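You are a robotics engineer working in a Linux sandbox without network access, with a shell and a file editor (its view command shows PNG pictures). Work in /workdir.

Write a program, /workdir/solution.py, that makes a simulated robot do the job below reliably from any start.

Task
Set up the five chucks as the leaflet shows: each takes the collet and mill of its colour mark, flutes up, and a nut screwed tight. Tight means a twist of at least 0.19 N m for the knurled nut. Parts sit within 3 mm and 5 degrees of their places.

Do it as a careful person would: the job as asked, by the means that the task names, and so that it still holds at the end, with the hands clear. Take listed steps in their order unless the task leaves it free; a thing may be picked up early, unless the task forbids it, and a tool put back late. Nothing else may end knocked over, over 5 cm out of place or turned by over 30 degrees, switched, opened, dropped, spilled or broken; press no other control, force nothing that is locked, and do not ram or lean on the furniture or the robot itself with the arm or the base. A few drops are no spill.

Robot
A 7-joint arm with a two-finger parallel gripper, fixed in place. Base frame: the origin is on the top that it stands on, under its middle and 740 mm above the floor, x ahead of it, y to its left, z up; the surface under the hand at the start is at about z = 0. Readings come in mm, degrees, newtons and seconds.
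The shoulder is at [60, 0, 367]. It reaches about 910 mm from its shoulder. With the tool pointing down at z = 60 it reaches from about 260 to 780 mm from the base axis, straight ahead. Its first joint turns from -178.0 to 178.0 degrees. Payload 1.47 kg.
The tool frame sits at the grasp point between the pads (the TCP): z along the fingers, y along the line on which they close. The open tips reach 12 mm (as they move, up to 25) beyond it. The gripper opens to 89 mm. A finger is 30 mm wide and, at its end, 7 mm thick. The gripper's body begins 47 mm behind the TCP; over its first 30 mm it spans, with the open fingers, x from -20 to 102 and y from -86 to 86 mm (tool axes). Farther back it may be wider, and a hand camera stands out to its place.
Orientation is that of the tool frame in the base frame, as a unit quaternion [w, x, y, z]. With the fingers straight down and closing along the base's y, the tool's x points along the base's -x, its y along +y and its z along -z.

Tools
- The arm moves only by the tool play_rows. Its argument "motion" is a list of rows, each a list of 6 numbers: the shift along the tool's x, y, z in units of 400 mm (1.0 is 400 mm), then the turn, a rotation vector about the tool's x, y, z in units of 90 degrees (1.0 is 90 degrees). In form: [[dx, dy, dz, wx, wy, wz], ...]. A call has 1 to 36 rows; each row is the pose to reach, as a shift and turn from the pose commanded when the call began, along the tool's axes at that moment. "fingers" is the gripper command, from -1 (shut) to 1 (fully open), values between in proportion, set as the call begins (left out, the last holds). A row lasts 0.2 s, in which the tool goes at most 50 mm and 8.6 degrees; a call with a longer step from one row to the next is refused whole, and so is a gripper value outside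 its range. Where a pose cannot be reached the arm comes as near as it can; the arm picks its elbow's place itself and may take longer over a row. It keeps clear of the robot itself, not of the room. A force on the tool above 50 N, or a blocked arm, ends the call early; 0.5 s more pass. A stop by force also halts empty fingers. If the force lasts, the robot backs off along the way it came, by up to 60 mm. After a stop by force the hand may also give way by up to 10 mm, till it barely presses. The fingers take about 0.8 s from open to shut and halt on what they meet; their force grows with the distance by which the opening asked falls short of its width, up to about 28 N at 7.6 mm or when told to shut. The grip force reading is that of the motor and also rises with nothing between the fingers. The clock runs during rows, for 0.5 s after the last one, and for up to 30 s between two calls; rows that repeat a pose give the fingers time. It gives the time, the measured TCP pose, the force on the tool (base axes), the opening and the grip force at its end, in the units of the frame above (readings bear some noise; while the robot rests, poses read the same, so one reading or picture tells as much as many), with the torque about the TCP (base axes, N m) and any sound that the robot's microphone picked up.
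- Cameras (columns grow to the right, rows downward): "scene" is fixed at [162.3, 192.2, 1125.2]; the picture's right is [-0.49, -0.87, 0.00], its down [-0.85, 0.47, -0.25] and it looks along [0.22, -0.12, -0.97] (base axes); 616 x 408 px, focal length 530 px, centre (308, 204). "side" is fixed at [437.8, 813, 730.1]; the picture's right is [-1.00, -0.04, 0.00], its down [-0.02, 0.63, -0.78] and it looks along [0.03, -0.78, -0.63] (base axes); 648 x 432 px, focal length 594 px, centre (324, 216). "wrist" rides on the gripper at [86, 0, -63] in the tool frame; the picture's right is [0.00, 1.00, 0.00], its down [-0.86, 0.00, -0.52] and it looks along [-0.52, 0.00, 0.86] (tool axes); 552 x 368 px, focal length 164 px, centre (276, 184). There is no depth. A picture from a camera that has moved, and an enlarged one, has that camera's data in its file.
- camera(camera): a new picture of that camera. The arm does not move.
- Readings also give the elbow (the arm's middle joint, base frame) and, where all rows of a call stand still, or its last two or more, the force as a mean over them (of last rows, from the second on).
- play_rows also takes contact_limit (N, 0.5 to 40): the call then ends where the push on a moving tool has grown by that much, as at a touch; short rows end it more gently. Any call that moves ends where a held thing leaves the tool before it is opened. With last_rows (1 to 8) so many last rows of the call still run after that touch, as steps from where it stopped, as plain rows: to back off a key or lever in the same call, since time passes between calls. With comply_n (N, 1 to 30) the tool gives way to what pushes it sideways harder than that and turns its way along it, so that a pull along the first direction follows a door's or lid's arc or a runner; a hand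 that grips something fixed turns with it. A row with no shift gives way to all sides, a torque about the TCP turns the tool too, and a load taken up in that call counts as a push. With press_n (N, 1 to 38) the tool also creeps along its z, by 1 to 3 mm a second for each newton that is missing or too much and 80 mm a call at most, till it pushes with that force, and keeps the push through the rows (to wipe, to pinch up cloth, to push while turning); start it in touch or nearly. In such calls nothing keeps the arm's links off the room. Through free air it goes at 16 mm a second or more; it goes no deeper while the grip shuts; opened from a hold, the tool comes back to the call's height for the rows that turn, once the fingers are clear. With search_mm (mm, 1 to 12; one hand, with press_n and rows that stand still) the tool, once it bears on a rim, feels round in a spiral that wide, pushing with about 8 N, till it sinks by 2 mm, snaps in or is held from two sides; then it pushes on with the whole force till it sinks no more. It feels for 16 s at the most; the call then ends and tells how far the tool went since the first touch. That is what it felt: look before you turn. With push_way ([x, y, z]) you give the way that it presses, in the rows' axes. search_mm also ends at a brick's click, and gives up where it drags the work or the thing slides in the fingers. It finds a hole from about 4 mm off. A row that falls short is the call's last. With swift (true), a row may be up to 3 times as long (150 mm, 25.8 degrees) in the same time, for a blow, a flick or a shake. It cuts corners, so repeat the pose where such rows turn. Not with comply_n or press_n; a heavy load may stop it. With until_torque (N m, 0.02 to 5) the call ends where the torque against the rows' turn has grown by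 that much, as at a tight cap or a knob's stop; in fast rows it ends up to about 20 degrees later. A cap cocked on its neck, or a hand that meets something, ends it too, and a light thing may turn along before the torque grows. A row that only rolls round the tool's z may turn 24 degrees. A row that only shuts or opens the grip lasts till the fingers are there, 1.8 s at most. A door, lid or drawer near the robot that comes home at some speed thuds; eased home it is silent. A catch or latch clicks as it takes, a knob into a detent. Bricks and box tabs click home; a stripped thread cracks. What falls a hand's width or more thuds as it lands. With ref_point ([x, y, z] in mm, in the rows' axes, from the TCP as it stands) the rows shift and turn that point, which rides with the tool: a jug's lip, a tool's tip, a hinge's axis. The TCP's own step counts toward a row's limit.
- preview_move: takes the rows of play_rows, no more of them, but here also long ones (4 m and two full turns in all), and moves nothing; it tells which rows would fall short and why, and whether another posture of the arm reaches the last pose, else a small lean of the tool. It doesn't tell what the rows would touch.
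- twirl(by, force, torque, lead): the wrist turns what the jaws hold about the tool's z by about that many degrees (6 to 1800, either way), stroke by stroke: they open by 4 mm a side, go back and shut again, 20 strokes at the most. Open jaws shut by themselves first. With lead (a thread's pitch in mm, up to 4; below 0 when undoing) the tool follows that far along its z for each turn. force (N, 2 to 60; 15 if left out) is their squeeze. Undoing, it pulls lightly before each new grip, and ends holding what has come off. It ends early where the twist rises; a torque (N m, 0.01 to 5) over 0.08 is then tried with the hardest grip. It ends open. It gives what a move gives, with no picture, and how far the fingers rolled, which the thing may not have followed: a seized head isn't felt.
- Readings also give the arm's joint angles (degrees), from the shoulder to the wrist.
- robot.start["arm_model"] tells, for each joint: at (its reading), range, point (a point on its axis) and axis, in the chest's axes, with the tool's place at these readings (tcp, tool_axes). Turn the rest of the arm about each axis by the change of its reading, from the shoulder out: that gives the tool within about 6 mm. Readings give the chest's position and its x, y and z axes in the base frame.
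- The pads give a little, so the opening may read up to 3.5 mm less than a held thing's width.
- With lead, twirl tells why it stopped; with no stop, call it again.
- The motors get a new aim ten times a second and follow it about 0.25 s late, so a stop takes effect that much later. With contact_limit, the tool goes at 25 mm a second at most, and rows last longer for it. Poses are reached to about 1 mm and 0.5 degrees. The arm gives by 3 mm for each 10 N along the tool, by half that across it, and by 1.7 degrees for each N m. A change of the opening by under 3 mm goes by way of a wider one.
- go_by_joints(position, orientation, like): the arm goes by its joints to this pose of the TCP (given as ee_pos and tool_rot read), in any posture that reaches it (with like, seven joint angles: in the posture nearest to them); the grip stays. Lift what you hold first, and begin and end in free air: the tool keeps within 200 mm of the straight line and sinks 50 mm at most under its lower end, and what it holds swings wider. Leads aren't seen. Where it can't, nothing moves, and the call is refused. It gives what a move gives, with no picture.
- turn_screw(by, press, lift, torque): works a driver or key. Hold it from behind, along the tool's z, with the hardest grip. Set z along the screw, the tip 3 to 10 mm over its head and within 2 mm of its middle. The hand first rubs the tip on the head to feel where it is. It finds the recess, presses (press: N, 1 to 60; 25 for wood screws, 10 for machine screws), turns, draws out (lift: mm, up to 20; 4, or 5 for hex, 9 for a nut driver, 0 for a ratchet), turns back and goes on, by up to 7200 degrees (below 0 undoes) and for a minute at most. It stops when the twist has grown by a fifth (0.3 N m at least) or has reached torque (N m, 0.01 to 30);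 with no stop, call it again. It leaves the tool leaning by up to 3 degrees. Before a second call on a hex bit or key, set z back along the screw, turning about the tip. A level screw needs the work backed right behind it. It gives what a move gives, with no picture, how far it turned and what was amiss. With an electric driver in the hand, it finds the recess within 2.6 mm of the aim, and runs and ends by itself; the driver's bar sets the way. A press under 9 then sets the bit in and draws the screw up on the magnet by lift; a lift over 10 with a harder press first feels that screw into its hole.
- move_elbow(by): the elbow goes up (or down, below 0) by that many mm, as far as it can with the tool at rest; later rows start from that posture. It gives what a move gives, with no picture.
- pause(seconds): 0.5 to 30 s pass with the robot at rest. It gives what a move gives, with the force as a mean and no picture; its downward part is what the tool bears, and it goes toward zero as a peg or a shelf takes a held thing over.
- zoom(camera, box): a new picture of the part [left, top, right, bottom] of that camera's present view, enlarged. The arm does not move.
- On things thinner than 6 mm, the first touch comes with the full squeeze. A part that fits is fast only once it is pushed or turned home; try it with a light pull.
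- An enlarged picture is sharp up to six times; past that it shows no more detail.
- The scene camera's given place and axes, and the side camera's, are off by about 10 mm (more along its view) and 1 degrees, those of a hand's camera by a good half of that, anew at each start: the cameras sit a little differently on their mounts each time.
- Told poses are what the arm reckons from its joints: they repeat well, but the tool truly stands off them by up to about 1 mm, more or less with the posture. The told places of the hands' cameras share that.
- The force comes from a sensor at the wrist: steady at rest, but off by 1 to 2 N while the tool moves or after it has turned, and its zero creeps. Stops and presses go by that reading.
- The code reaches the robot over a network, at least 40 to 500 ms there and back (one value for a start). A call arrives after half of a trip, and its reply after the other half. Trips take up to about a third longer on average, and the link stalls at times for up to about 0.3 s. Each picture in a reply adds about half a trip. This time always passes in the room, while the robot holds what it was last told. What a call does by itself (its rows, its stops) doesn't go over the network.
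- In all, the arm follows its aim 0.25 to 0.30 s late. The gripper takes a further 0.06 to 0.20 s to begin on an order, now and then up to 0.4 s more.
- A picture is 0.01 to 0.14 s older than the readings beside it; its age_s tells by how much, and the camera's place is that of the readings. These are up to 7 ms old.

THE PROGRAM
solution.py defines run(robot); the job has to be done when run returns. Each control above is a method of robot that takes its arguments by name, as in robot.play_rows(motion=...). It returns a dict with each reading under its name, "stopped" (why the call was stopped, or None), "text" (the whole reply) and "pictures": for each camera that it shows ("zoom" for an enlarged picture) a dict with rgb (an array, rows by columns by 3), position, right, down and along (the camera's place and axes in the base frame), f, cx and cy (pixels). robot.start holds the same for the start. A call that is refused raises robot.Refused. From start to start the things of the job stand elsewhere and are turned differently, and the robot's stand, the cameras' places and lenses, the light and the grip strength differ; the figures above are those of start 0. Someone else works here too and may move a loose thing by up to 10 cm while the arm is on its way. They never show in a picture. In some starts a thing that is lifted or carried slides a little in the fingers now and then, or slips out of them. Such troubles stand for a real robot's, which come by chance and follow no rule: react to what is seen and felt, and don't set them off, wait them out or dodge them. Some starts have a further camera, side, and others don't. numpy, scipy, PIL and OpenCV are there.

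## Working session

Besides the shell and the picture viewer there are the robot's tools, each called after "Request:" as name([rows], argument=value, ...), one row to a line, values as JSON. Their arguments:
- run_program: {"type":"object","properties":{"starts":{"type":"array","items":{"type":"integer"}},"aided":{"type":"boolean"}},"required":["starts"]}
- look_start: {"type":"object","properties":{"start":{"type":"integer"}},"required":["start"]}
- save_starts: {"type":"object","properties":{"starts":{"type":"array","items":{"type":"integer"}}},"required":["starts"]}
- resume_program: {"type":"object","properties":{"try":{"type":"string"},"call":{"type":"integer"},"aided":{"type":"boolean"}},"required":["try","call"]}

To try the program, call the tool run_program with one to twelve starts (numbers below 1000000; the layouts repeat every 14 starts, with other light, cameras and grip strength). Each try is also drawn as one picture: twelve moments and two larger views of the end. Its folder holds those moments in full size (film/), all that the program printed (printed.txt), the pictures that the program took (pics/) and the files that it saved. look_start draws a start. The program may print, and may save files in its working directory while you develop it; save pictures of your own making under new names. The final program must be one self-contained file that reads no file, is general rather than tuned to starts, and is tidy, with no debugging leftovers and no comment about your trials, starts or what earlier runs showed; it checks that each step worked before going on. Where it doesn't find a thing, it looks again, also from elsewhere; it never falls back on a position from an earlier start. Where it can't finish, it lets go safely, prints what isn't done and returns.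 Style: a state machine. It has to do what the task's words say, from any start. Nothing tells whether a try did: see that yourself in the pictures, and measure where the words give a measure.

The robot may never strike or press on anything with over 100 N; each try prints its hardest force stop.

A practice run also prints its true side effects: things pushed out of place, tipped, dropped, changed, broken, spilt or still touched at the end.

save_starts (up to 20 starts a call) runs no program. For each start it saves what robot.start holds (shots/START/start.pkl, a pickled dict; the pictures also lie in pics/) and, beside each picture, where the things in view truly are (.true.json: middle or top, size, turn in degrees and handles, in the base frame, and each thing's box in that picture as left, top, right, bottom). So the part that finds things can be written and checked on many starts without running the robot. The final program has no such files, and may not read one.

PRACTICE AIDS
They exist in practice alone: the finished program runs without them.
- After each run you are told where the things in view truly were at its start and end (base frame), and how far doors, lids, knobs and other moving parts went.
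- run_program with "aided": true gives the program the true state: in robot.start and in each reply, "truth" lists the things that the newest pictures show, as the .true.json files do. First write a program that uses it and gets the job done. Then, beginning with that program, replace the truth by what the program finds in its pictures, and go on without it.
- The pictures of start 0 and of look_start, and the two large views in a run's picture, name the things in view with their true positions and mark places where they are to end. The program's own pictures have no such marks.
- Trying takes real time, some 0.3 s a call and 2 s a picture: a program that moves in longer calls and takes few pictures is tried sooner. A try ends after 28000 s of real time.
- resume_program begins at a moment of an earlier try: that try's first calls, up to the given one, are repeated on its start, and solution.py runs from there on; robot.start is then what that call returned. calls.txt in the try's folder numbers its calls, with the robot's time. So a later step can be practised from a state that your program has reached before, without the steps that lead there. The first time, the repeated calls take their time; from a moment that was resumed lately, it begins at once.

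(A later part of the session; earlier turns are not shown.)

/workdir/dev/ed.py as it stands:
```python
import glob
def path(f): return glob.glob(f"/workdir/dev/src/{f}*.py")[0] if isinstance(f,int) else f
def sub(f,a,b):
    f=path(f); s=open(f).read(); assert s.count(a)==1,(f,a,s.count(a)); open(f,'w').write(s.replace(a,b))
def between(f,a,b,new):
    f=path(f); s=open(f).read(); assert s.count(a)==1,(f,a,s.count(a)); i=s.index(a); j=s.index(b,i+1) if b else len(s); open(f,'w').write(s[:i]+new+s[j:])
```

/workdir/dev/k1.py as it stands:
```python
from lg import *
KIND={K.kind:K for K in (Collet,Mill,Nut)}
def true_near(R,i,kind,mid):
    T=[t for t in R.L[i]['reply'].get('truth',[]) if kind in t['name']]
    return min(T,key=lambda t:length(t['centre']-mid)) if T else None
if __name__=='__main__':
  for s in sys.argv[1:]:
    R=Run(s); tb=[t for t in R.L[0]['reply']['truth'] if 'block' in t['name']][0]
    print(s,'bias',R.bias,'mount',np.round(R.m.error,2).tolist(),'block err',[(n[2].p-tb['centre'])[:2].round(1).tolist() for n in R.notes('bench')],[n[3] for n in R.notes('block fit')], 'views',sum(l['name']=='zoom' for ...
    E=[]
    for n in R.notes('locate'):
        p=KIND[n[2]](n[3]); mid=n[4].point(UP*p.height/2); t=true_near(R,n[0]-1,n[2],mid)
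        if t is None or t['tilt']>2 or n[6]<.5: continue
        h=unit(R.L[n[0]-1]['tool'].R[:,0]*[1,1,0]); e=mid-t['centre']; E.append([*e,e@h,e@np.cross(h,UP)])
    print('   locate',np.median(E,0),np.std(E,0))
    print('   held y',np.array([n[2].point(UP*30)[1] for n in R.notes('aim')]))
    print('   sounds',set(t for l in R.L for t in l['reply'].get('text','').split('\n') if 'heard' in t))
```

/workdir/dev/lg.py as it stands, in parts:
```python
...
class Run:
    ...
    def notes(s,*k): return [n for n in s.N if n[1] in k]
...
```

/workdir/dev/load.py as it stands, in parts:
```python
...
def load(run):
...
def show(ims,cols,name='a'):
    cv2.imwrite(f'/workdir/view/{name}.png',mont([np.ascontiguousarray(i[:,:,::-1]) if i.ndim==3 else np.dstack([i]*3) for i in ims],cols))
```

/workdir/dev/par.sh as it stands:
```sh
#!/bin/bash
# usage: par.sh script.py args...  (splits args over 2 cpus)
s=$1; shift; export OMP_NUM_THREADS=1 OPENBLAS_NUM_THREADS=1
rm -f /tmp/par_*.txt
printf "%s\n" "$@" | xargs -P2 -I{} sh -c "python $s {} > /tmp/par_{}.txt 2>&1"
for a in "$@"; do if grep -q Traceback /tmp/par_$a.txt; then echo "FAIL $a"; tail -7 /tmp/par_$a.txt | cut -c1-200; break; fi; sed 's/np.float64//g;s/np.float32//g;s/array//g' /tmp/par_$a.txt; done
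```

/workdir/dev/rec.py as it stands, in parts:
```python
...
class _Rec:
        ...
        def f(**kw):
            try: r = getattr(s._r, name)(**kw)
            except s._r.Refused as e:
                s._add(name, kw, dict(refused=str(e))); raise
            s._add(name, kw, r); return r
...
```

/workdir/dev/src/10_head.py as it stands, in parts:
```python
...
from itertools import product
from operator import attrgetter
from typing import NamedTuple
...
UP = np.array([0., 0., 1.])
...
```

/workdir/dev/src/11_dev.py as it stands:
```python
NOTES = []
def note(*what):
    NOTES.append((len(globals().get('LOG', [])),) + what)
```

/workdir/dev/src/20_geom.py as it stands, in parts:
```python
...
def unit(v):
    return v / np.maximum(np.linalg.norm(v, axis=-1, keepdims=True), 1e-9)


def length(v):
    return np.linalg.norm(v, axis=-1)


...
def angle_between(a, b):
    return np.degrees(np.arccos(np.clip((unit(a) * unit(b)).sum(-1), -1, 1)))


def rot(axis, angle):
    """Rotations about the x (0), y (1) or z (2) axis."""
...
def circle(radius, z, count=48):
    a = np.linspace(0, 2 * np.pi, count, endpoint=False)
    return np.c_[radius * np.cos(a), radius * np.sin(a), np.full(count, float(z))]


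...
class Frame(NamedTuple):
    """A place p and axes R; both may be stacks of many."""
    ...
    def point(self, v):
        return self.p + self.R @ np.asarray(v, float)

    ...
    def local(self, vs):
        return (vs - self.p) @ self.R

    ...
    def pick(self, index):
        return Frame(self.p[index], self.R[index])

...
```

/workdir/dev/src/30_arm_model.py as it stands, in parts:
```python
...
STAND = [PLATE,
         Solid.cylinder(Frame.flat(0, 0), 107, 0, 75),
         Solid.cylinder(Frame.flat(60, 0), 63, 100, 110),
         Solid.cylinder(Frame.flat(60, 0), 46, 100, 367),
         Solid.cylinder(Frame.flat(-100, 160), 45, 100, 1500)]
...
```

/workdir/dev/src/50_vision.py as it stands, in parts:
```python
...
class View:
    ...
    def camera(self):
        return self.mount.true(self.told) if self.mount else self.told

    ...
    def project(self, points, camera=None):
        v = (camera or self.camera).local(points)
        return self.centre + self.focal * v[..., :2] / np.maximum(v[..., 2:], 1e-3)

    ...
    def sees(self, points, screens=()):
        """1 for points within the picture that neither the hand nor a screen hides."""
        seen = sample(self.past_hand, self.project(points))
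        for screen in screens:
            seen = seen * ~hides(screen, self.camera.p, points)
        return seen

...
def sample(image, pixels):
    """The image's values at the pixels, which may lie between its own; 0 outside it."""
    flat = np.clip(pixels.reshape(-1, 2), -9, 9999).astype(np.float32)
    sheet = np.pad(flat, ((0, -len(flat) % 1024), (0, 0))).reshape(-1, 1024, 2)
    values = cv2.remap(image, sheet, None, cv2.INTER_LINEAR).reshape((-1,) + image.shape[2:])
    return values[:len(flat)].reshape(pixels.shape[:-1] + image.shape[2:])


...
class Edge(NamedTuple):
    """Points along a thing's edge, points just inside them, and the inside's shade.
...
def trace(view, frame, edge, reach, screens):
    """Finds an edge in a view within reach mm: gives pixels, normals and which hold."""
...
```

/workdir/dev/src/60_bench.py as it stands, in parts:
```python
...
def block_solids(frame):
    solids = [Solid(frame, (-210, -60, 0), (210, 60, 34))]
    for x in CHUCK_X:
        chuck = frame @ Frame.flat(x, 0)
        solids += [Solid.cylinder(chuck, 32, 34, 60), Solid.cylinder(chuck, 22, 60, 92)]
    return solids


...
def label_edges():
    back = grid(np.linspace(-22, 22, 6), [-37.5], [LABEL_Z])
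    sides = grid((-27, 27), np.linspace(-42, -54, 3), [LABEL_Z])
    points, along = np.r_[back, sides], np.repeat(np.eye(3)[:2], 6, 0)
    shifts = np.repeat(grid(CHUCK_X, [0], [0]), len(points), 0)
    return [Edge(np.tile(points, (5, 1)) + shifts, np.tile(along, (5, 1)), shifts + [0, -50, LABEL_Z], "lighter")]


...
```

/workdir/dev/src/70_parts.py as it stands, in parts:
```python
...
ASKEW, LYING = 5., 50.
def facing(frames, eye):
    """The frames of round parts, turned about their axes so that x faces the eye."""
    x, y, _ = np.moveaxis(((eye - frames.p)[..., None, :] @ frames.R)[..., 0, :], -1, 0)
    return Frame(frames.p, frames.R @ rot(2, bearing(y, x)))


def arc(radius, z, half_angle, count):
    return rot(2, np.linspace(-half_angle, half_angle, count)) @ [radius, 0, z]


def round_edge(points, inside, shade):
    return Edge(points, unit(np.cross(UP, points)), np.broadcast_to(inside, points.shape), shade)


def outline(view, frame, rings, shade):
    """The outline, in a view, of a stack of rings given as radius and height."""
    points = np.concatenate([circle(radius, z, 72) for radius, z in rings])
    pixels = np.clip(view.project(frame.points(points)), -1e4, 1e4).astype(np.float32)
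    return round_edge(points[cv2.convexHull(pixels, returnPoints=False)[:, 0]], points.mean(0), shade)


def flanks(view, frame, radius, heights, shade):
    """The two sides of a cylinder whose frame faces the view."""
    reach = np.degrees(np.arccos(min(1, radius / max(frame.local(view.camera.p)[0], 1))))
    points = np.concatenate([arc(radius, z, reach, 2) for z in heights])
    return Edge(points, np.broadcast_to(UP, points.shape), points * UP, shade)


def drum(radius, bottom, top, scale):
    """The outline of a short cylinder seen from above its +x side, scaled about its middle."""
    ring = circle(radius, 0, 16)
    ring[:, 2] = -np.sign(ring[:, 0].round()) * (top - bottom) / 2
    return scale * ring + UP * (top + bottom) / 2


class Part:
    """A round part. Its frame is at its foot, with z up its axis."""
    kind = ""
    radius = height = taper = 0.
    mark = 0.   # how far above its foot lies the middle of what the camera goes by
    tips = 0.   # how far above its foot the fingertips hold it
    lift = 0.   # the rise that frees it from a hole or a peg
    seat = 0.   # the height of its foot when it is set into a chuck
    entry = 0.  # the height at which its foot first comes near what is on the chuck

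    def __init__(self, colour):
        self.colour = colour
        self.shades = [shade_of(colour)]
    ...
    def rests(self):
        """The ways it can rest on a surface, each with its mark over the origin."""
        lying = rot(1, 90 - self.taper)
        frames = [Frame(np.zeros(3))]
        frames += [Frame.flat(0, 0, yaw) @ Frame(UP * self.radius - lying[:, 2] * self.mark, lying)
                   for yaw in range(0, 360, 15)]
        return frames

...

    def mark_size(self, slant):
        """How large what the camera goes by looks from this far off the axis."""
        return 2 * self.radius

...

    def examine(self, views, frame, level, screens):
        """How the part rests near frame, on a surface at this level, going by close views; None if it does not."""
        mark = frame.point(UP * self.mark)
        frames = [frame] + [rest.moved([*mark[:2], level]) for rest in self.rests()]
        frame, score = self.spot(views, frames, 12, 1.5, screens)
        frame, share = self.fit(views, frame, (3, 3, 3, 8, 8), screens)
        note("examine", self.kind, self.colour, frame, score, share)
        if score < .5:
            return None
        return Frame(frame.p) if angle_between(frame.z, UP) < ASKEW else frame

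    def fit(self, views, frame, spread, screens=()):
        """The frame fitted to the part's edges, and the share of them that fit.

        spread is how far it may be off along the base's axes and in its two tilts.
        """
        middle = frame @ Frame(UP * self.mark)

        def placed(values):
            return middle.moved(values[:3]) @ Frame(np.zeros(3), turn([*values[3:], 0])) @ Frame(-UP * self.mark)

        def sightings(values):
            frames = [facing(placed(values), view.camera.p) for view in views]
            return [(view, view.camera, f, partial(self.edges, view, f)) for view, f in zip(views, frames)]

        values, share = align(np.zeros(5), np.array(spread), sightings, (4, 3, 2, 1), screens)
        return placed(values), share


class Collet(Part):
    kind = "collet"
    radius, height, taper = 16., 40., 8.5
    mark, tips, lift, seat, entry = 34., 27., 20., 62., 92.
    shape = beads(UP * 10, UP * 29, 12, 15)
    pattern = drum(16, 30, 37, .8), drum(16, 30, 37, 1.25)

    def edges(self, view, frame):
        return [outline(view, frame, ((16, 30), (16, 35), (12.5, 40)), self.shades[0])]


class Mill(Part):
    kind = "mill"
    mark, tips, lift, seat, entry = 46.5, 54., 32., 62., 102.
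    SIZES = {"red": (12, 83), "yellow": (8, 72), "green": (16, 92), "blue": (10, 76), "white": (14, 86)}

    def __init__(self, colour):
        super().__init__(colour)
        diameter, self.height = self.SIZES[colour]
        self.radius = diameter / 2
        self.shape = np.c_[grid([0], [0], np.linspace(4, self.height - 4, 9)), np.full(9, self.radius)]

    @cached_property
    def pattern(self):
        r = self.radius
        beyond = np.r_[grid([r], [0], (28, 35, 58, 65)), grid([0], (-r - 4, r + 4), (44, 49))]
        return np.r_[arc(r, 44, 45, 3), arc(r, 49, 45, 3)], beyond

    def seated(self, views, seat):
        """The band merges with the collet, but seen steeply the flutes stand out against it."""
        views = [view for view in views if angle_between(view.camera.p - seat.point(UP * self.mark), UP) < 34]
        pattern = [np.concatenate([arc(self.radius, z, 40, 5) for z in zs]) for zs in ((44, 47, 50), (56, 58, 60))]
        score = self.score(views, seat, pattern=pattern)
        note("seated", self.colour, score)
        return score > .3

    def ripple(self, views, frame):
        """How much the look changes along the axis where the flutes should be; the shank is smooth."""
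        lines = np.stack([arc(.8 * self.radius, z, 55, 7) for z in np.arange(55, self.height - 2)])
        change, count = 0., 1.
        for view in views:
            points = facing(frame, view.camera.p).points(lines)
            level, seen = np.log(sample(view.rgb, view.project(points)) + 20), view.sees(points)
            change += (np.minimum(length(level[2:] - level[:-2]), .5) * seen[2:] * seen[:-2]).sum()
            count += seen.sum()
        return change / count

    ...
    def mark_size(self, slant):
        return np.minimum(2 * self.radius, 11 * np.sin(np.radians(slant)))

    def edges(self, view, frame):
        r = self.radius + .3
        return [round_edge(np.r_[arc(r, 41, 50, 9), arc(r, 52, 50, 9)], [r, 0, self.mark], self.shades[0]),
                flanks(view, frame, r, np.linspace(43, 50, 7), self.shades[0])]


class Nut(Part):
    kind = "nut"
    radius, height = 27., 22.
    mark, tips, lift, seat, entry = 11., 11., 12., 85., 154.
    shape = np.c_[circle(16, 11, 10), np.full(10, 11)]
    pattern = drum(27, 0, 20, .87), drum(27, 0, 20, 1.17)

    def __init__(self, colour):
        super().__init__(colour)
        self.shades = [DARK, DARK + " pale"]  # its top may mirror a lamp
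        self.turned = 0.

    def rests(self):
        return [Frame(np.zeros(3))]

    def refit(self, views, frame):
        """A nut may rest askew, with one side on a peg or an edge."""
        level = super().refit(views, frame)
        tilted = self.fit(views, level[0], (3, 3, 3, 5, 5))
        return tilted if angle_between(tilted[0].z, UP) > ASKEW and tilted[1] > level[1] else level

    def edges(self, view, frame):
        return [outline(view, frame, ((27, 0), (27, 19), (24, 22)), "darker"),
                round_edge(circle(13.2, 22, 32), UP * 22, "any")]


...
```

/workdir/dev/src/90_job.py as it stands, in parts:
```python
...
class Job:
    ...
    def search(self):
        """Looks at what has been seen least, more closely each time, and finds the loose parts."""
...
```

View /workdir/view/a.png

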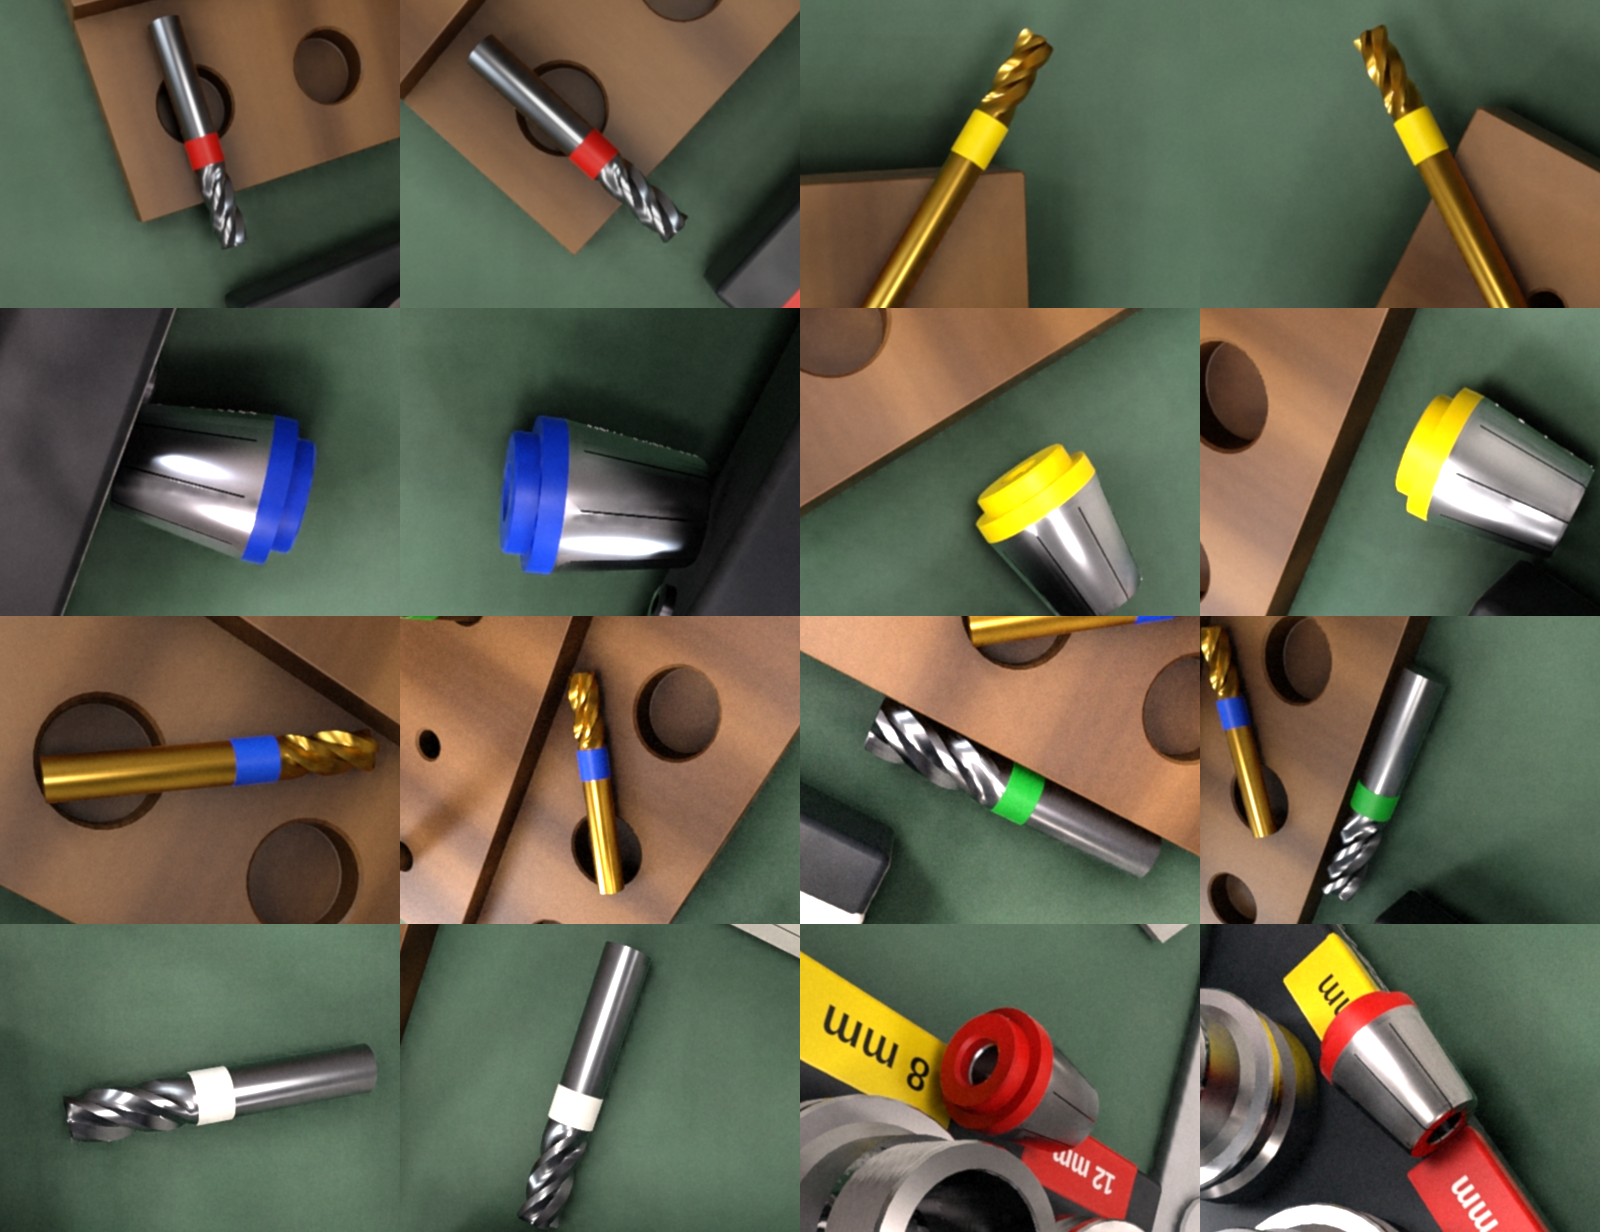

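```bash
cd /workdir/dev; cp -r src /tmp/src_012; python - <<'E'
from ed import *
sub(50,'''    @cached_property
    def hsv(self):''','''    @cached_property
    def tones(self):
        return np.log(self.rgb + 20)

    @cached_property
    def hsv(self):''')
between(70,'def flanks(','def drum(','''def flanks(view, frame, rings, shade):
    """The two sides of a stack of rings whose frame faces the view."""
    away = max(frame.local(view.camera.p)[0], 1)
    points = np.concatenate([arc(radius, z, np.degrees(np.arccos(min(1, radius / away))), 2) for radius, z in rings])
    return Edge(points, np.broadcast_to(UP, points.shape), points * UP, shade)


''')
between(70,'''    def examine(self, views, frame, level, screens):
        """How the part''','    def fit(','''    def contrast(self, views, frames, screens):
        """How clearly the views show the two smooth sides of the part's body at each of the frames."""
        radii, heights = self.body.T
        sides = np.array([[np.c_[0 * radii, side * (radii + out), heights] for side in (-1, 1)] for out in (-1.3, 1.3)])
        total, seen = 0., .1
        for view in views:
            points = facing(frames, view.camera.p).points(sides.reshape(-1, 3))
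            tones = sample(view.tones, view.project(points)).reshape(points.shape[:-2] + sides.shape)
            across = length(tones[..., 0, :, 1:, :] - tones[..., 1, :, 1:, :])
            along = length(np.diff(tones[..., 0, :, :, :], axis=-2))
            weight = view.sees(points.mean(-2), screens)
            total = total + weight * ((across - along) / (across + along + .15)).mean((-1, -2))
            seen = seen + weight
        return total / seen

    def likeness(self, views, frames, screens):
        return self.score(views, frames, screens) + self.contrast(views, frames, screens)

    def examine(self, views, mark, screens):
        """How the part rests with its mark near that point, going by close views; None if it is not there."""
        chance = np.random.default_rng(0)
        marks, axes = chance.normal(mark, 8, (8000, 3)), unit(chance.normal(size=(8000, 3)))
        axes[::8] = UP
        for spread in .7 ** np.arange(8):
            axis_x = unit(np.cross(axes, [3, 5, 7]))
            frames = Frame(marks - self.mark * axes, np.stack([axis_x, np.cross(axes, axis_x), axes], -1))
            best = np.repeat(np.argsort(-self.likeness(views, frames, screens))[:80], 15)
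            marks, axes = chance.normal(marks[best], 2 * spread), unit(chance.normal(axes[best], .2 * spread))
        frame = frames.pick(best[0])
        fits = [self.fit(views, way, (3, 3, 3, 6, 6), screens)
                for way in (frame, frame @ Frame(UP * 2 * self.mark, rot(0, 180)))]
        frame, share = max(fits, key=lambda fit: fit[1] + self.likeness(views, fit[0], screens))
        score = self.score(views, frame, screens)
        note("examine", self.kind, self.colour, frame, score, share, mark, len(views), [(round(f[1], 2), self.score(views, f[0], screens).round(2), self.contrast(views, f[0], screens).round(2)) for f in fits])
        if min(score, share) < .4:
            return None
        return Frame(frame.p) if angle_between(frame.z, UP) < ASKEW else frame

''')
between(70,'    def ripple(','    def mark_size(self, slant):\n        return np.min','')
between(70,'''    def edges(self, view, frame):
        return [outline(view, frame, ((16''','class Mill','''    def edges(self, view, frame):
        shade, slant = self.shades[0], angle_between(view.camera.p - frame.point(UP * self.height), frame.z)
        if slant < 55:
            return [outline(view, frame, ((16, 30), (16, 35), (12.5, 40)), shade)]
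        ends = np.r_[arc(16, 30, 70, 15), arc(12.5 * np.sign(slant - 90), 40, 65, 11)]
        return [round_edge(ends, ends * [1, 1, 0] + UP * self.mark, shade),
                flanks(view, frame, ((16, 31.5), (16, 32.5), (16, 33.5)), shade), flanks(view, frame, self.body, "any")]


''')
sub(70,'''    pattern = drum(16, 30, 37, .8), drum(16, 30, 37, 1.25)
''','''    pattern = drum(16, 30, 37, .8), drum(16, 30, 37, 1.25)
    body = np.linspace((10.8, 2), (14.5, 27), 10)
''')
sub(70,'''np.full(9, self.radius)]
''','''np.full(9, self.radius)]
        self.body = np.linspace((self.radius, 2), (self.radius, 38), 13)
''')
between(70,'''        r = self.radius + .3
''','class Nut','''        r, shade = self.radius + .3, self.shades[0]
        band = [round_edge(np.r_[arc(r, 41, 50, 9), arc(r, 52, 50, 9)], [r, 0, self.mark], shade),
                flanks(view, frame, np.linspace((r, 43), (r, 50), 7), shade)]
        return band + [flanks(view, frame, self.body, "any")] if angle_between(frame.z, UP) > ASKEW else band


''')
E
cat > x0.py <<'E'
# gathers the close looks of runs into a data set
from k1 import *
D=[]
for s in sys.argv[2:]:
    R=Run(s); seen=[]
    for n in R.notes('examine'):
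        p=KIND[n[2]](n[3]); mark=n[7] if len(n)>7 else n[4].point(UP*p.mark)
        zs=[k for k in range(n[0]) if R.L[k]['name']=='zoom'][-(n[8] if len(n)>7 else 2):]
        T=[t for k in zs for t in R.L[k]['reply'].get('truth',[]) if n[2] in t['name'] and (n[2]=='nut' or t['name'].startswith(n[3])) and length(mark-t['centre'])<45]
        key=(n[2],n[3],tuple(np.round(T[0]['centre'])) if T else tuple((mark/20).round()))
        if key in seen: continue
        seen.append(key); D.append((s,n[0],n[2],n[3],mark,zs,T[0] if T else None))
pickle.dump(D,open(sys.argv[1],'wb')); print(len(D),sum(d[-1] is not None for d in D))
E
cat > x1.py <<'E'
from k1 import *
D=pickle.load(open(os.environ.get('DS','/tmp/x012.pkl'),'rb')); s=sys.argv[1]; R=Run(s); no=[]
for _,i,kind,col,mark,zs,t in [d for d in D if d[0]==s]:
    if kind=='nut' and not hasattr(Nut,'body'): continue
    p=KIND[kind](col); V=[R.view(k) for k in zs]; t0=time.time()
    fr=p.examine(V,mark,[]); n=NOTES[-1]; f=n[4]
    if t:
        e=f.point(UP*p.height/2)-t['centre']; a=angle_between(f.z,UP)
        if os.environ.get('ALL') or fr is None or length(e)>2.5 or abs(a-t['tilt'])>4: print(s[-3:],i,kind,col,t['tilt'],'OK ' if fr else 'NONE',e,round(a),*[np.round(x,2).tolist() for x in n[-1]])
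        else: no.append('+%.2f/%.2f'%n[5:7])
    else: no.append(('FALSE%d '%i if fr else '-')+'%.2f/%.2f'%n[5:7])
print('  ',*no)
E
python x0.py /tmp/x012.pkl 012_112 012_113 012_114 012_117 012_118 012_119 011_101; time ./par.sh x1.py 012_112 012_113 012_114 012_117 012_118 012_119 011_101
```

```text
63 34
112 382 mill red 90 OK  [ -0.1   0.1 -15.3] 86 [0.55, 0.77, 0.64] [0.57, 1.0, 0.05]
112 562 mill yellow 90 OK  [-0.1  0.2  1.7] 95 [0.6, 0.8, 0.63] [0.52, 0.85, 0.04]
112 683 mill red 90 OK  [-0.5  0.5  1.2] 98 [0.47, 1.0, 0.46] [0.63, 1.0, 0.08]
112 791 mill red 90 OK  [ 4.8 -4.2  4.6] 17 [0.54, 0.86, 0.57] [0.56, 0.86, 0.47]
   -0.34/0.12 -0.00/0.00 -0.37/0.43 FALSE374 0.51/0.51 -0.41/0.31 -0.78/0.17 -0.32/0.25 +1.00/0.91
113 148 collet red 82 OK  [-3.2 -0.8  0.1] 83 [0.62, 0.77, 0.58] [0.34, 0.51, -0.07]
113 211 collet red 82 OK  [-3.6 -0.  -0.5] 83 [0.59, 0.76, 0.47] [0.26, 0.46, -0.01]
113 216 collet yellow 82 OK  [-2.  -1.1  2.4] 82 [0.75, 0.63, 0.59] [0.18, 0.47, -0.22]
113 292 collet green 0 OK  [-2.5 -0.4  2.1] 7 [0.55, 0.91, 0.17] [0.3, 0.54, 0.22]
113 443 collet yellow 82 OK  [-3.5 -0.9  2.2] 83 [0.62, 0.77, 0.37] [0.2, 0.46, -0.18]
   +0.71/0.42 -0.37/0.07 FALSE1340 0.51/0.41
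114 294 collet white 82 NONE [ 9.7  7.7 14.1] 167 [0.24, 0.71, 0.52] [0.19, 0.73, 0.22]
114 362 collet green 82 NONE [-2.5  6.2 11.1] 168 [0.16, 0.79, 0.33] [0.09, 0.74, 0.23]
114 444 collet green 155 NONE [  6.2   3.3 -21.8] 11 [0.38, -0.44, 0.47] [0.28, 0.25, 0.16]
114 582 mill blue 90 OK  [-1.3  0.7 -1.9] 79 [0.54, 1.0, 0.51] [0.5, 1.0, 0.03]
114 639 mill green 0 OK  [0.1 0.7 4.2] 4 [0.45, 0.74, 0.58] [0.41, 0.56, 0.28]
   +1.00/0.99 +1.00/0.93 -0.49/0.27 -0.35/0.23 --0.43/0.47 -0.47/0.22 -0.49/0.24 -0.20/0.18 -0.73/0.17 -0.27/0.26 FALSE912 0.63/0.44
117 137 collet red 82 NONE [ 5.5  4.4 -9.9] 15 [0.3, 0.78, 0.37] [0.23, 0.18, 0.25]
117 399 mill blue 90 OK  [ 1.4 -0.4 -2.6] 87 [0.59, 1.0, 0.68] [0.58, 1.0, 0.15]
117 467 mill green 90 OK  [-0.7 -0.5 -1.5] 85 [0.64, 0.99, 0.6] [0.66, 0.98, 0.19]
   -0.48/0.22 -0.41/0.27 -0.48/0.22 -0.49/0.19
118 210 collet blue 82 OK  [ 1.3 -0.2 -2.7] 81 [0.72, 0.77, 0.7] [0.39, 0.61, 0.12]
118 382 mill red 0 NONE [  6.6   2.2 -53. ] 27 [0.22, 0.23, 0.26] [0.24, 0.31, 0.24]
   +0.91/0.74 -0.32/0.24 -0.00/0.06 -0.50/0.31 -0.66/0.34 FALSE763 0.62/0.55 -0.59/0.36
119 169 collet green 0 OK  [ 0.4  0.7 -0.7] 6 [0.39, 0.91, 0.37] [0.98, 1.0, 0.24]
119 291 mill red 90 OK  [1.5 3.8 0.5] 98 [0.6, 0.71, 0.8] [0.47, 0.71, 0.25]
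119 358 mill blue 0 OK  [-0.6  0.6  2.4] 1 [0.61, 0.94, 0.58] [0.52, 0.94, 0.27]
119 430 mill green 0 OK  [-0.4  0.3 -3.7] 17 [0.47, 0.87, 0.6] [0.5, 0.94, 0.29]
119 511 mill white 90 OK  [-1.2  0.8 -1. ] 82 [0.63, 0.68, 0.52] [0.56, 0.62, 0.05]
   +1.00/0.97 -0.68/0.23
101 165 collet white 82 NONE [-1.4  6.1 13.7] 166 [0.23, 0.81, 0.4] [0.15, 0.76, 0.19]
  
real	0m22.104s
user	0m39.637s
sys	0m1.509s
```

```bash
cd /workdir/dev; cat > x2.py <<'E'
from k1 import *
D=pickle.load(open(os.environ.get('DS','/tmp/x012.pkl'),'rb')); ims=[]
def overlay(v,p,f):
    im=v.rgb.clip(0,255).astype(np.uint8); g=facing(f,v.camera.p)
    for e in p.edges(v,g):
        px,n,seen,found,_=trace(v,g,e,1,())
        for u,w,ok in zip(v.project(g.points(e.points)),px,found):
            cv2.circle(im,tuple(np.int32(np.clip(u,-1e3,1e3)*16)),24,(255,0,255),-1,cv2.LINE_AA,4)
            if ok: cv2.circle(im,tuple(np.int32(w*16)),16,(0,255,255),-1,cv2.LINE_AA,4)
    return im
if __name__=='__main__':
  for a in sys.argv[1:]:
    s,i=a.split(':'); s,i,kind,col,mark,zs,t=[d for d in D if d[0].endswith(s) and d[1]==int(i)][0]; R=Run(s)
    p=KIND[kind](col); V=[R.view(k) for k in zs]; p.examine(V,mark,[]); f=NOTES[-1][4]
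    print(a,[round(angle_between(V[0].camera.p-mark,v.camera.p-mark)) for v in V[1:]],[round(angle_between(v.camera.p-mark,UP)) for v in V])
    ims+=[overlay(v,p,f)[20:-20,76:-76] for v in V]
  show(ims,4)
E
python x2.py 114:582 119:511 113:443 114:362
```

```text
114:582 [31] [4, 28]
119:511 [26] [13, 16]
113:443 [42] [17, 26]
114:362 [29] [12, 17]
```

View /workdir/view/a.png

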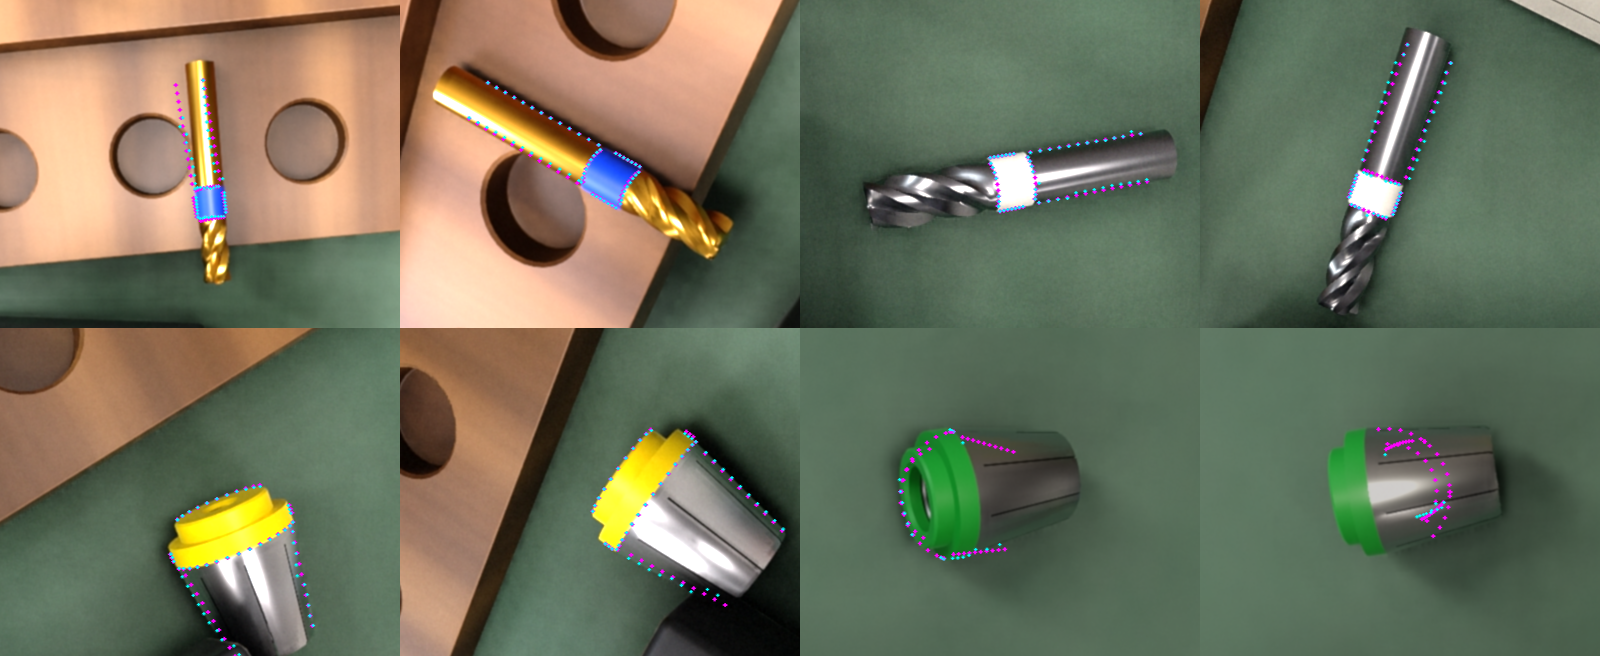

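```bash
cd /workdir/dev; python - <<'E'
from ed import *
between(70,'''    def contrast(''','    def fit(','''    def contrast(self, views, frames, screens):
        """How clearly the views show the two smooth sides of the part's body at each of the frames."""
        radii, heights = self.body.T
        lines = np.array([[np.c_[0 * radii, side * (radii + out), heights] for side in (-1, 1)] for out in (-1.5, .7, 2.5)])
        total, seen = 0., .1
        for view in views:
            points = facing(frames, view.camera.p).points(lines.reshape(-1, 3))
            tones = sample(view.tones, view.project(points)).reshape(points.shape[:-2] + lines.shape)
            inside, outside, beyond = np.moveaxis(tones, -4, 0)
            step = length(inside - outside)[..., 1:]
            noise = length(np.diff(inside, axis=-2)) + length(outside - beyond)[..., 1:] / 2
            weight = view.sees(points.mean(-2), screens)
            total = total + weight * ((step - noise) / (step + noise + .15)).mean((-1, -2))
            seen = seen + weight
        return total / seen

    def likeness(self, views, frames, screens):
        return self.score(views, frames, screens) + self.contrast(views, frames, screens)

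    def guess(self, views, mark, tilts, screens):
        """The likeliest frame with the mark near that point and a tilt in this range, by a random search."""
        chance = np.random.default_rng(0)
        poses = np.c_[chance.normal(mark, 8, (6000, 3)), chance.uniform((0, tilts[0]), (360, tilts[1]), (6000, 2))]
        for spread in .7 ** np.arange(8):
            axes = rot(2, poses[:, 3]) @ rot(1, np.clip(poses[:, 4], *tilts))
            frames = Frame(poses[:, :3] - self.mark * axes[..., 2], axes)
            best = np.argsort(-self.likeness(views, frames, screens))[:60]
            poses = chance.normal(np.repeat(poses[best], 15, 0), spread * np.array([2, 2, 2, 12, 12]))
            poses[::5, 3:] = 180 + poses[::5, 3:] * [1, -1]
        return frames.pick(best[0])

    def examine(self, views, mark, screens):
        """How the part rests with its mark near that point, going by close views; None if it is not there."""
        fits = []
        for tilts, turns, doubt in (((0, 0), (.01, .01), 0), ((self.flat, self.flat), (5, .01), 0),
                                    ((180, 180), (.01, .01), .1), ((ASKEW, 180), (5, 5), .25)):
            frame, share = self.fit(views, self.guess(views, mark, tilts, screens), (3, 3, 3, *turns), screens, 2)
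            score = self.score(views, frame, screens)
            fits.append((share + self.likeness(views, frame, screens) / 2 - doubt, min(score, share), frame, score, share))
        _, sureness, frame, score, share = max(fits, key=itemgetter(0))
        note("examine", self.kind, self.colour, frame, score, share, mark, len(views), [(f[3], f[4], self.contrast(views, f[2], screens)) for f in fits])
        return frame if sureness > .4 else None

''')
sub(70,'def fit(self, views, frame, spread, screens=()):','def fit(self, views, frame, spread, screens=(), reach=4):')
sub(70,'sightings, (4, 3, 2, 1), screens)','sightings, np.linspace(reach, 1, 4), screens)')
sub(70,'    radius = height = taper = 0.\n','    radius = height = 0.\n    flat = 90.  # its tilt when it lies on its side\n')
sub(70,'rot(1, 90 - self.taper)','rot(1, self.flat)')
sub(70,'radius, height, taper = 16., 40., 8.5','radius, height, flat = 16., 40., 81.5')
sub(10,'import attrgetter','import attrgetter, itemgetter')
E
time ./par.sh x1.py 012_112 012_113 012_114 012_117 012_118 012_119 011_101
```

```text
112 382 mill red 90 OK  [  0.3   0.4 -16.8] 90 [0.7, 0.3, 0.31] [0.77, 0.57, 0.43] [0.61, 0.23, 0.27] [1.0, 0.67, 0.33]
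   -0.41/0.35 -0.00/0.00 -0.24/0.44 -0.38/0.54 -0.86/0.11 +0.86/0.64 FALSE582 0.50/0.46 -0.44/0.33 +1.00/0.47 +1.00/0.80 +1.00/0.85
113 148 collet red 82 OK  [-3.1 -0.8 -0.2] 82 [0.52, 0.1, -0.08] [0.79, 0.54, 0.22] [0.59, 0.16, 0.25] [0.78, 0.66, 0.29]
113 211 collet red 82 OK  [-3.7 -0.2 -1.9] 82 [0.72, 0.12, -0.0] [0.82, 0.6, 0.07] [0.64, 0.12, 0.19] [0.77, 0.63, 0.06]
113 216 collet yellow 82 OK  [-2.  -1.   2.5] 82 [0.72, 0.11, -0.06] [0.65, 0.74, 0.48] [0.67, 0.11, 0.04] [0.63, 0.75, 0.47]
113 292 collet green 0 NONE [-0.4 -1.6  3.7] 0 [0.87, 0.31, 0.08] [0.62, 0.18, 0.04] [0.51, 0.24, 0.44] [0.57, 0.19, 0.21]
113 377 collet blue 82 NONE [-4.  -1.5  5.6] 82 [0.7, 0.08, -0.17] [0.61, 0.38, 0.22] [0.16, 0.09, -0.04] [0.7, 0.51, 0.25]
113 443 collet yellow 82 OK  [-3.2 -0.7  1.7] 82 [0.74, 0.1, -0.01] [0.81, 0.57, 0.16] [0.62, 0.07, -0.02] [0.77, 0.65, 0.17]
   -0.21/0.27 -0.46/0.40
114 444 collet green 155 NONE [ 2.  -2.2  1.9] 82 [0.3, 0.23, 0.02] [-0.04, 0.37, 0.11] [0.29, 0.17, 0.2] [-0.3, 0.38, 0.33]
114 639 mill green 0 OK  [ 0.3 -0.   2.3] 180 [0.73, 0.31, 0.32] [0.27, 0.1, 0.0] [0.8, 0.49, 0.4] [0.75, 0.49, 0.4]
   +1.00/0.98 +1.00/0.91 -0.32/0.25 +0.54/0.61 +0.69/0.62 -0.31/0.20 +1.00/0.72 -0.25/0.31 -0.32/0.12 -0.35/0.29 -0.41/0.14 -0.55/0.24 -0.61/0.25 -0.62/0.31
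117 137 collet red 82 NONE [ 0.2 -1.2 -0.7] 82 [0.8, 0.24, -0.12] [-0.02, 0.7, 0.28] [0.24, 0.2, -0.11] [0.78, 0.37, 0.03]
117 399 mill blue 90 OK  [ 1.2 -0.5 -2.2] 90 [0.81, 0.28, 0.05] [1.0, 0.51, 0.55] [0.81, 0.22, 0.01] [1.0, 0.61, 0.51]
   -0.31/0.26 -0.26/0.35 -0.52/0.23 +0.98/0.59 -0.50/0.24
118 210 collet blue 82 OK  [ 1.1 -0.3 -2.7] 82 [0.43, 0.06, 0.26] [0.78, 0.78, 0.42] [0.55, 0.14, 0.15] [0.72, 0.53, 0.28]
118 382 mill red 0 NONE [  0.1  -0.3 -53.4] 180 [0.31, 0.23, -0.0] [0.57, 0.1, -0.12] [0.0, 0.31, 0.55] [0.39, 0.21, 0.01]
   +0.91/0.69 -0.00/0.49 -0.00/0.00 -0.65/0.28 FALSE694 0.62/0.41 FALSE763 0.67/0.49 -0.64/0.29
119 291 mill red 90 OK  [2.6 0.3 5.1] 90 [0.83, 0.28, 0.01] [0.97, 0.62, 0.74] [0.86, 0.12, -0.08] [0.97, 0.62, 0.7]
119 358 mill blue 0 OK  [-0.6  0.6  2.5] 0 [0.94, 0.59, 0.43] [0.45, 0.15, 0.0] [0.94, 0.51, 0.18] [0.94, 0.52, 0.18]
   +1.00/0.96 +1.00/0.97 +1.00/0.69 -0.62/0.32 +0.63/0.62
   +0.76/0.69
real	0m50.775s
user	1m34.769s
sys	0m2.952s
```

```bash
cd /workdir/dev; python - <<'E'
from ed import *
sub('k1.py',"for n in R.notes('bench')],[n[3] for n in R.notes('block fit')]","for n in R.notes('bench')][:1],[float(n[3]) for n in R.notes('block fit')][:6]")
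sub('k1.py',"""    print('   sounds',set(t for l in R.L for t in l['reply'].get('text','').split('\\n') if 'heard' in t))\n""","")
E
./par.sh k1.py 012_112 012_113 012_114 012_117 012_118 012_119; python x2.py 113:292 112:382 117:399 119:291
```

```text
012_112 bias [ 0.4 -0.9  0. ] mount [2.76, -4.07, -4.87, -0.12, -0.69, -0.61] block err [[0.5, -0.4]] [0.87, 0.97, 0.95, 0.99, 0.99, 0.99] views 14
   locate [-0.2  0.1 -0.  -0.1 -0.1] [0.3 0.5 0.1 0.3 0.5]
   held y [ 0.6  0.5  0.8  0.6 -0.   0.9 -0.  -0.  -0.   0.3  0.3]
012_113 bias [-1.   0.1  0.1] mount [-0.91, -1.49, -3.63, -0.16, 0.05, -0.59] block err [[-0.4, -1.6]] [0.71, 1.0, 0.82, 0.81, 0.81, 0.85] views 14
   locate [-2.6 -1.  -0.  -2.9  0.6] [0.8 1.8 0.5 1.3 0.8]
   held y [1.2 1.9 2.  1.4 2.  1.4 1.4]
012_114 bias [ 0.5 -1.2 -0.5] mount [-2.37, -0.3, -14.17, -0.16, 0.28, 0.24] block err [[0.1, -0.3]] [0.47, 0.95, 1.0, 1.0, 1.0, 1.0] views 14
   locate [-0.2  0.3  0.  -0.2 -0.2] [0.4 0.2 0.3 0.4 0.3]
   held y [-0.   0.1  0.   0.   0.   0.  -0.1 -0.1]
012_117 bias [-0.5 -0.3  0.1] mount [2.76, 0.08, 5.27, 0.01, -0.35, -0.71] block err [[-0.5, -0.6]] [0.59, 0.99, 0.98, 0.99, 0.99, 0.99] views 16
   locate [ 0.5 -1.  -0.   0.3  0.9] [0.4 0.5 0.  0.5 0.5]
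   held y [ 0.   0.3 -0. ]
012_118 bias [0.4 0.9 0.1] mount [-0.22, 0.72, -7.7, -0.11, 0.14, 0.55] block err [[0.0, 0.2]] [0.4, 0.99, 0.99, 1.0, 1.0, 0.99] views 14
   locate [ 0.1 -0.1 -0.   0.3 -0.1] [0.4 0.6 0.6 0.6 0.3]
   held y [-0.2 -0.2 -0.2 -0.1 -0.2 -0.1 -0.1 -0.1]
012_119 bias [-0.5  0.5  0.1] mount [0.73, 4.1, 2.84, 0.06, 0.29, -0.55] block err [[-0.5, 0.0]] [0.65, 0.98, 0.99, 1.0, 1.0, 0.98] views 14
   locate [-0.6 -0.1 -0.  -0.5 -0.3] [0.5 0.3 0.3 0.5 0.3]
   held y [0.4 0.4 0.4 0.6 0.4 0.2 0.3 0.4 0.2]
113:292 [64] [49, 16]
112:382 [15] [14, 2]
117:399 [36] [16, 30]
119:291 [27] [35, 31]
```

View /workdir/view/a.png

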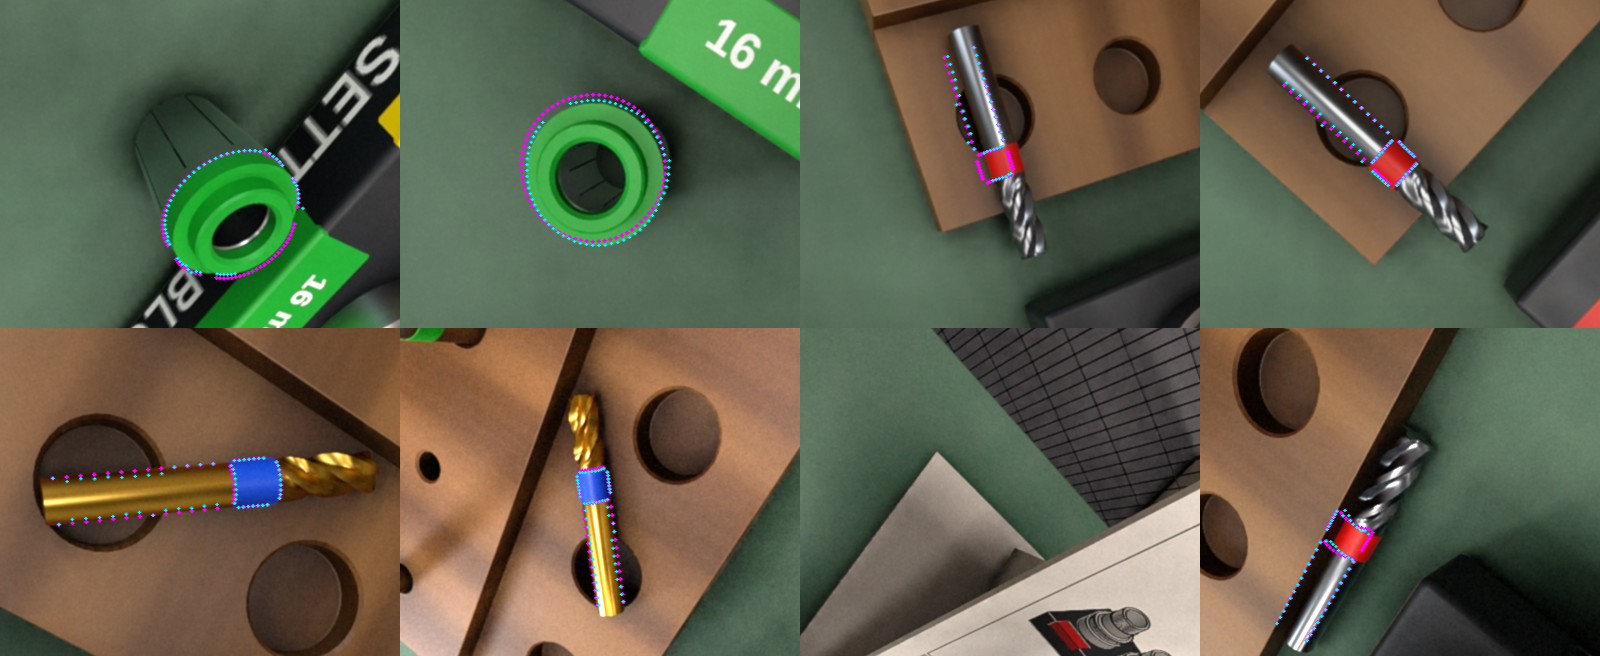

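```bash
cd /workdir/dev; cat k2.py; cat > k3.py <<'E'
from k1 import *
R=Run(sys.argv[1]); n=R.notes('mount')[0][0]; ks=[k for k in range(n) if R.L[k]['name']=='zoom']; V=[R.view(k) for k in ks]
block=R.notes('bench')[0][2]; e=label_edges()[0]; ims=[]
for k,v in zip(ks,V):
    px,nn,seen,found,sc=trace(v,block,e,4,block_solids(block)[1:]+STAND[:4])
    miss=((v.project(block.points(e.points))-px)*nn).sum(1)
    if found.sum()>5:
        sh=np.linalg.lstsq(np.c_[nn,np.ones(len(nn))][found],miss[found],rcond=None)[0]
        print(k,found.sum(),'shift mm',(sh/sc).round(1),'mad',np.median(abs(miss[found])/sc).round(2),R.L[k]['q'].round(),R.L[k]['pic'].get('age_s'))
E
python k3.py 012_113; python k3.py 011_106
```

```text
from k1 import *
np.set_printoptions(precision=2)
for s in sys.argv[1:]:
    R=Run(s); block=R.notes('bench')[0][2]; scr=STAND[:4]+leaflet_solids(R.notes('bench')[0][3][0])[:1]; i0=R.notes('mount')[0][0]
    V=[R.view(i) for i,l in enumerate(R.L[:i0]) if l['name']=='zoom']; tb=[t for t in R.L[0]['reply']['truth'] if 'block' in t['name']][0]
    print(s,[np.array(n[2]) for n in R.notes('block fit')][1:4])
    for k in range(3):
        block=fit_block(V,block,scr,(4,2,1.5),True); print('  ',R.m.error,(block.p-tb['centre'])[:2],NOTES[-1][3])
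    print('  ',[int(v.sees(block.points(label_edges()[0].points),scr+block_solids(block)[1:]).sum()) for v in V])
    print('  ',[(round(angle_between(v.camera.p-block.p,UP)),round(bearing(v.tool.R[1,0],v.tool.R[0,0]))) for v in V[8:]])
7 32 shift mm [ 0.4 -0.4 -0.1] mad 0.32 [ 10. -22.  -0. 134.   0.  49.   0.] 0.115
10 6 shift mm [ 1.8e+11 -2.0e+11 -1.9e+11] mad 0.1 [ 39. -22.   1. 134.   0.  49.   0.] 0.107
11 60 shift mm [ 0.3  0.2 -0.3] mad 0.2 [ 39. -22.   1. 134.   0.  49.   0.] 0.119
15 7 shift mm [-6.1 11.9 -0.1] mad 0.34 [-20. -22.  -0. 134.  -0.  48.   0.] 0.11
19 6 shift mm [-90.2  12.6  91.9] mad 0.94 [-50. -17.   0. 129.  -0.  48.   0.] 0.101
22 56 shift mm [ 0.3 -0.1  0. ] mad 0.28 [  -2.  -29.  -18.  160.   12.   55. -117.] 0.116
24 9 shift mm [ 0.1  1.4 -0.5] mad 1.29 [ -80.    6.   25.  147.   35.   70. -121.] 0.11
27 60 shift mm [ 0.5  0.2 -0.1] mad 0.32 [ 68. -10.  25. 169. -41.  65. 146.] 0.102
29 60 shift mm [-0.3 -1.4  0.2] mad 1.33 [  5. -32.   2. 161.   1.  51.  -1.] 0.124
31 60 shift mm [-0.1  0.1 -0.1] mad 0.27 [ 86.   5. -17. 147. -36.  70. 122.] 0.12
33 60 shift mm [-0.9 -1.5  0. ] mad 0.85 [ 15. -29.  18. 160. -13.  55. 116.] 0.114
10 6 shift mm [-6.  -4.8 -0.2] mad 0.13 [-51. -17.   1. 130.   0.  48.  -0.] 0.049
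11 22 shift mm [-1.5 -0.8 -0.3] mad 0.42 [-51. -17.   1. 130.   0.  48.  -0.] 0.029
14 24 shift mm [ 0.5 -0.  -0.3] mad 0.45 [-79. -22.  -1. 134.  -1.  49.   0.] 0.048
15 52 shift mm [ 0.4 -0.1 -0.2] mad 0.46 [-79. -22.  -1. 134.  -1.  49.   0.] 0.039
22 60 shift mm [ 0.3 -0.4 -0.1] mad 0.33 [ -76.   -9.  -10.  143.   23.   53. -119.] 0.052
24 60 shift mm [-0.3  0.6 -0.1] mad 0.31 [-140.   14.   25.  137.   41.   65. -113.] 0.027
26 60 shift mm [-0.4 -0.5 -0.1] mad 0.38 [-130.    9.   -9.  162.   68.   67. -144.] 0.033
28 58 shift mm [ 0.9  0.3 -0.1] mad 0.59 [-64. -11.  -3. 143.  -1.  48.   1.] 0.038
30 8 shift mm [ 1.8 -1.7 -0.2] mad 0.58 [ 21.  16. -39. 138. -38.  62. 110.] 0.039
32 60 shift mm [-0.5 -0.2  0.1] mad 0.22 [-54.  -9.   7. 143. -23.  53. 120.] 0.032
```

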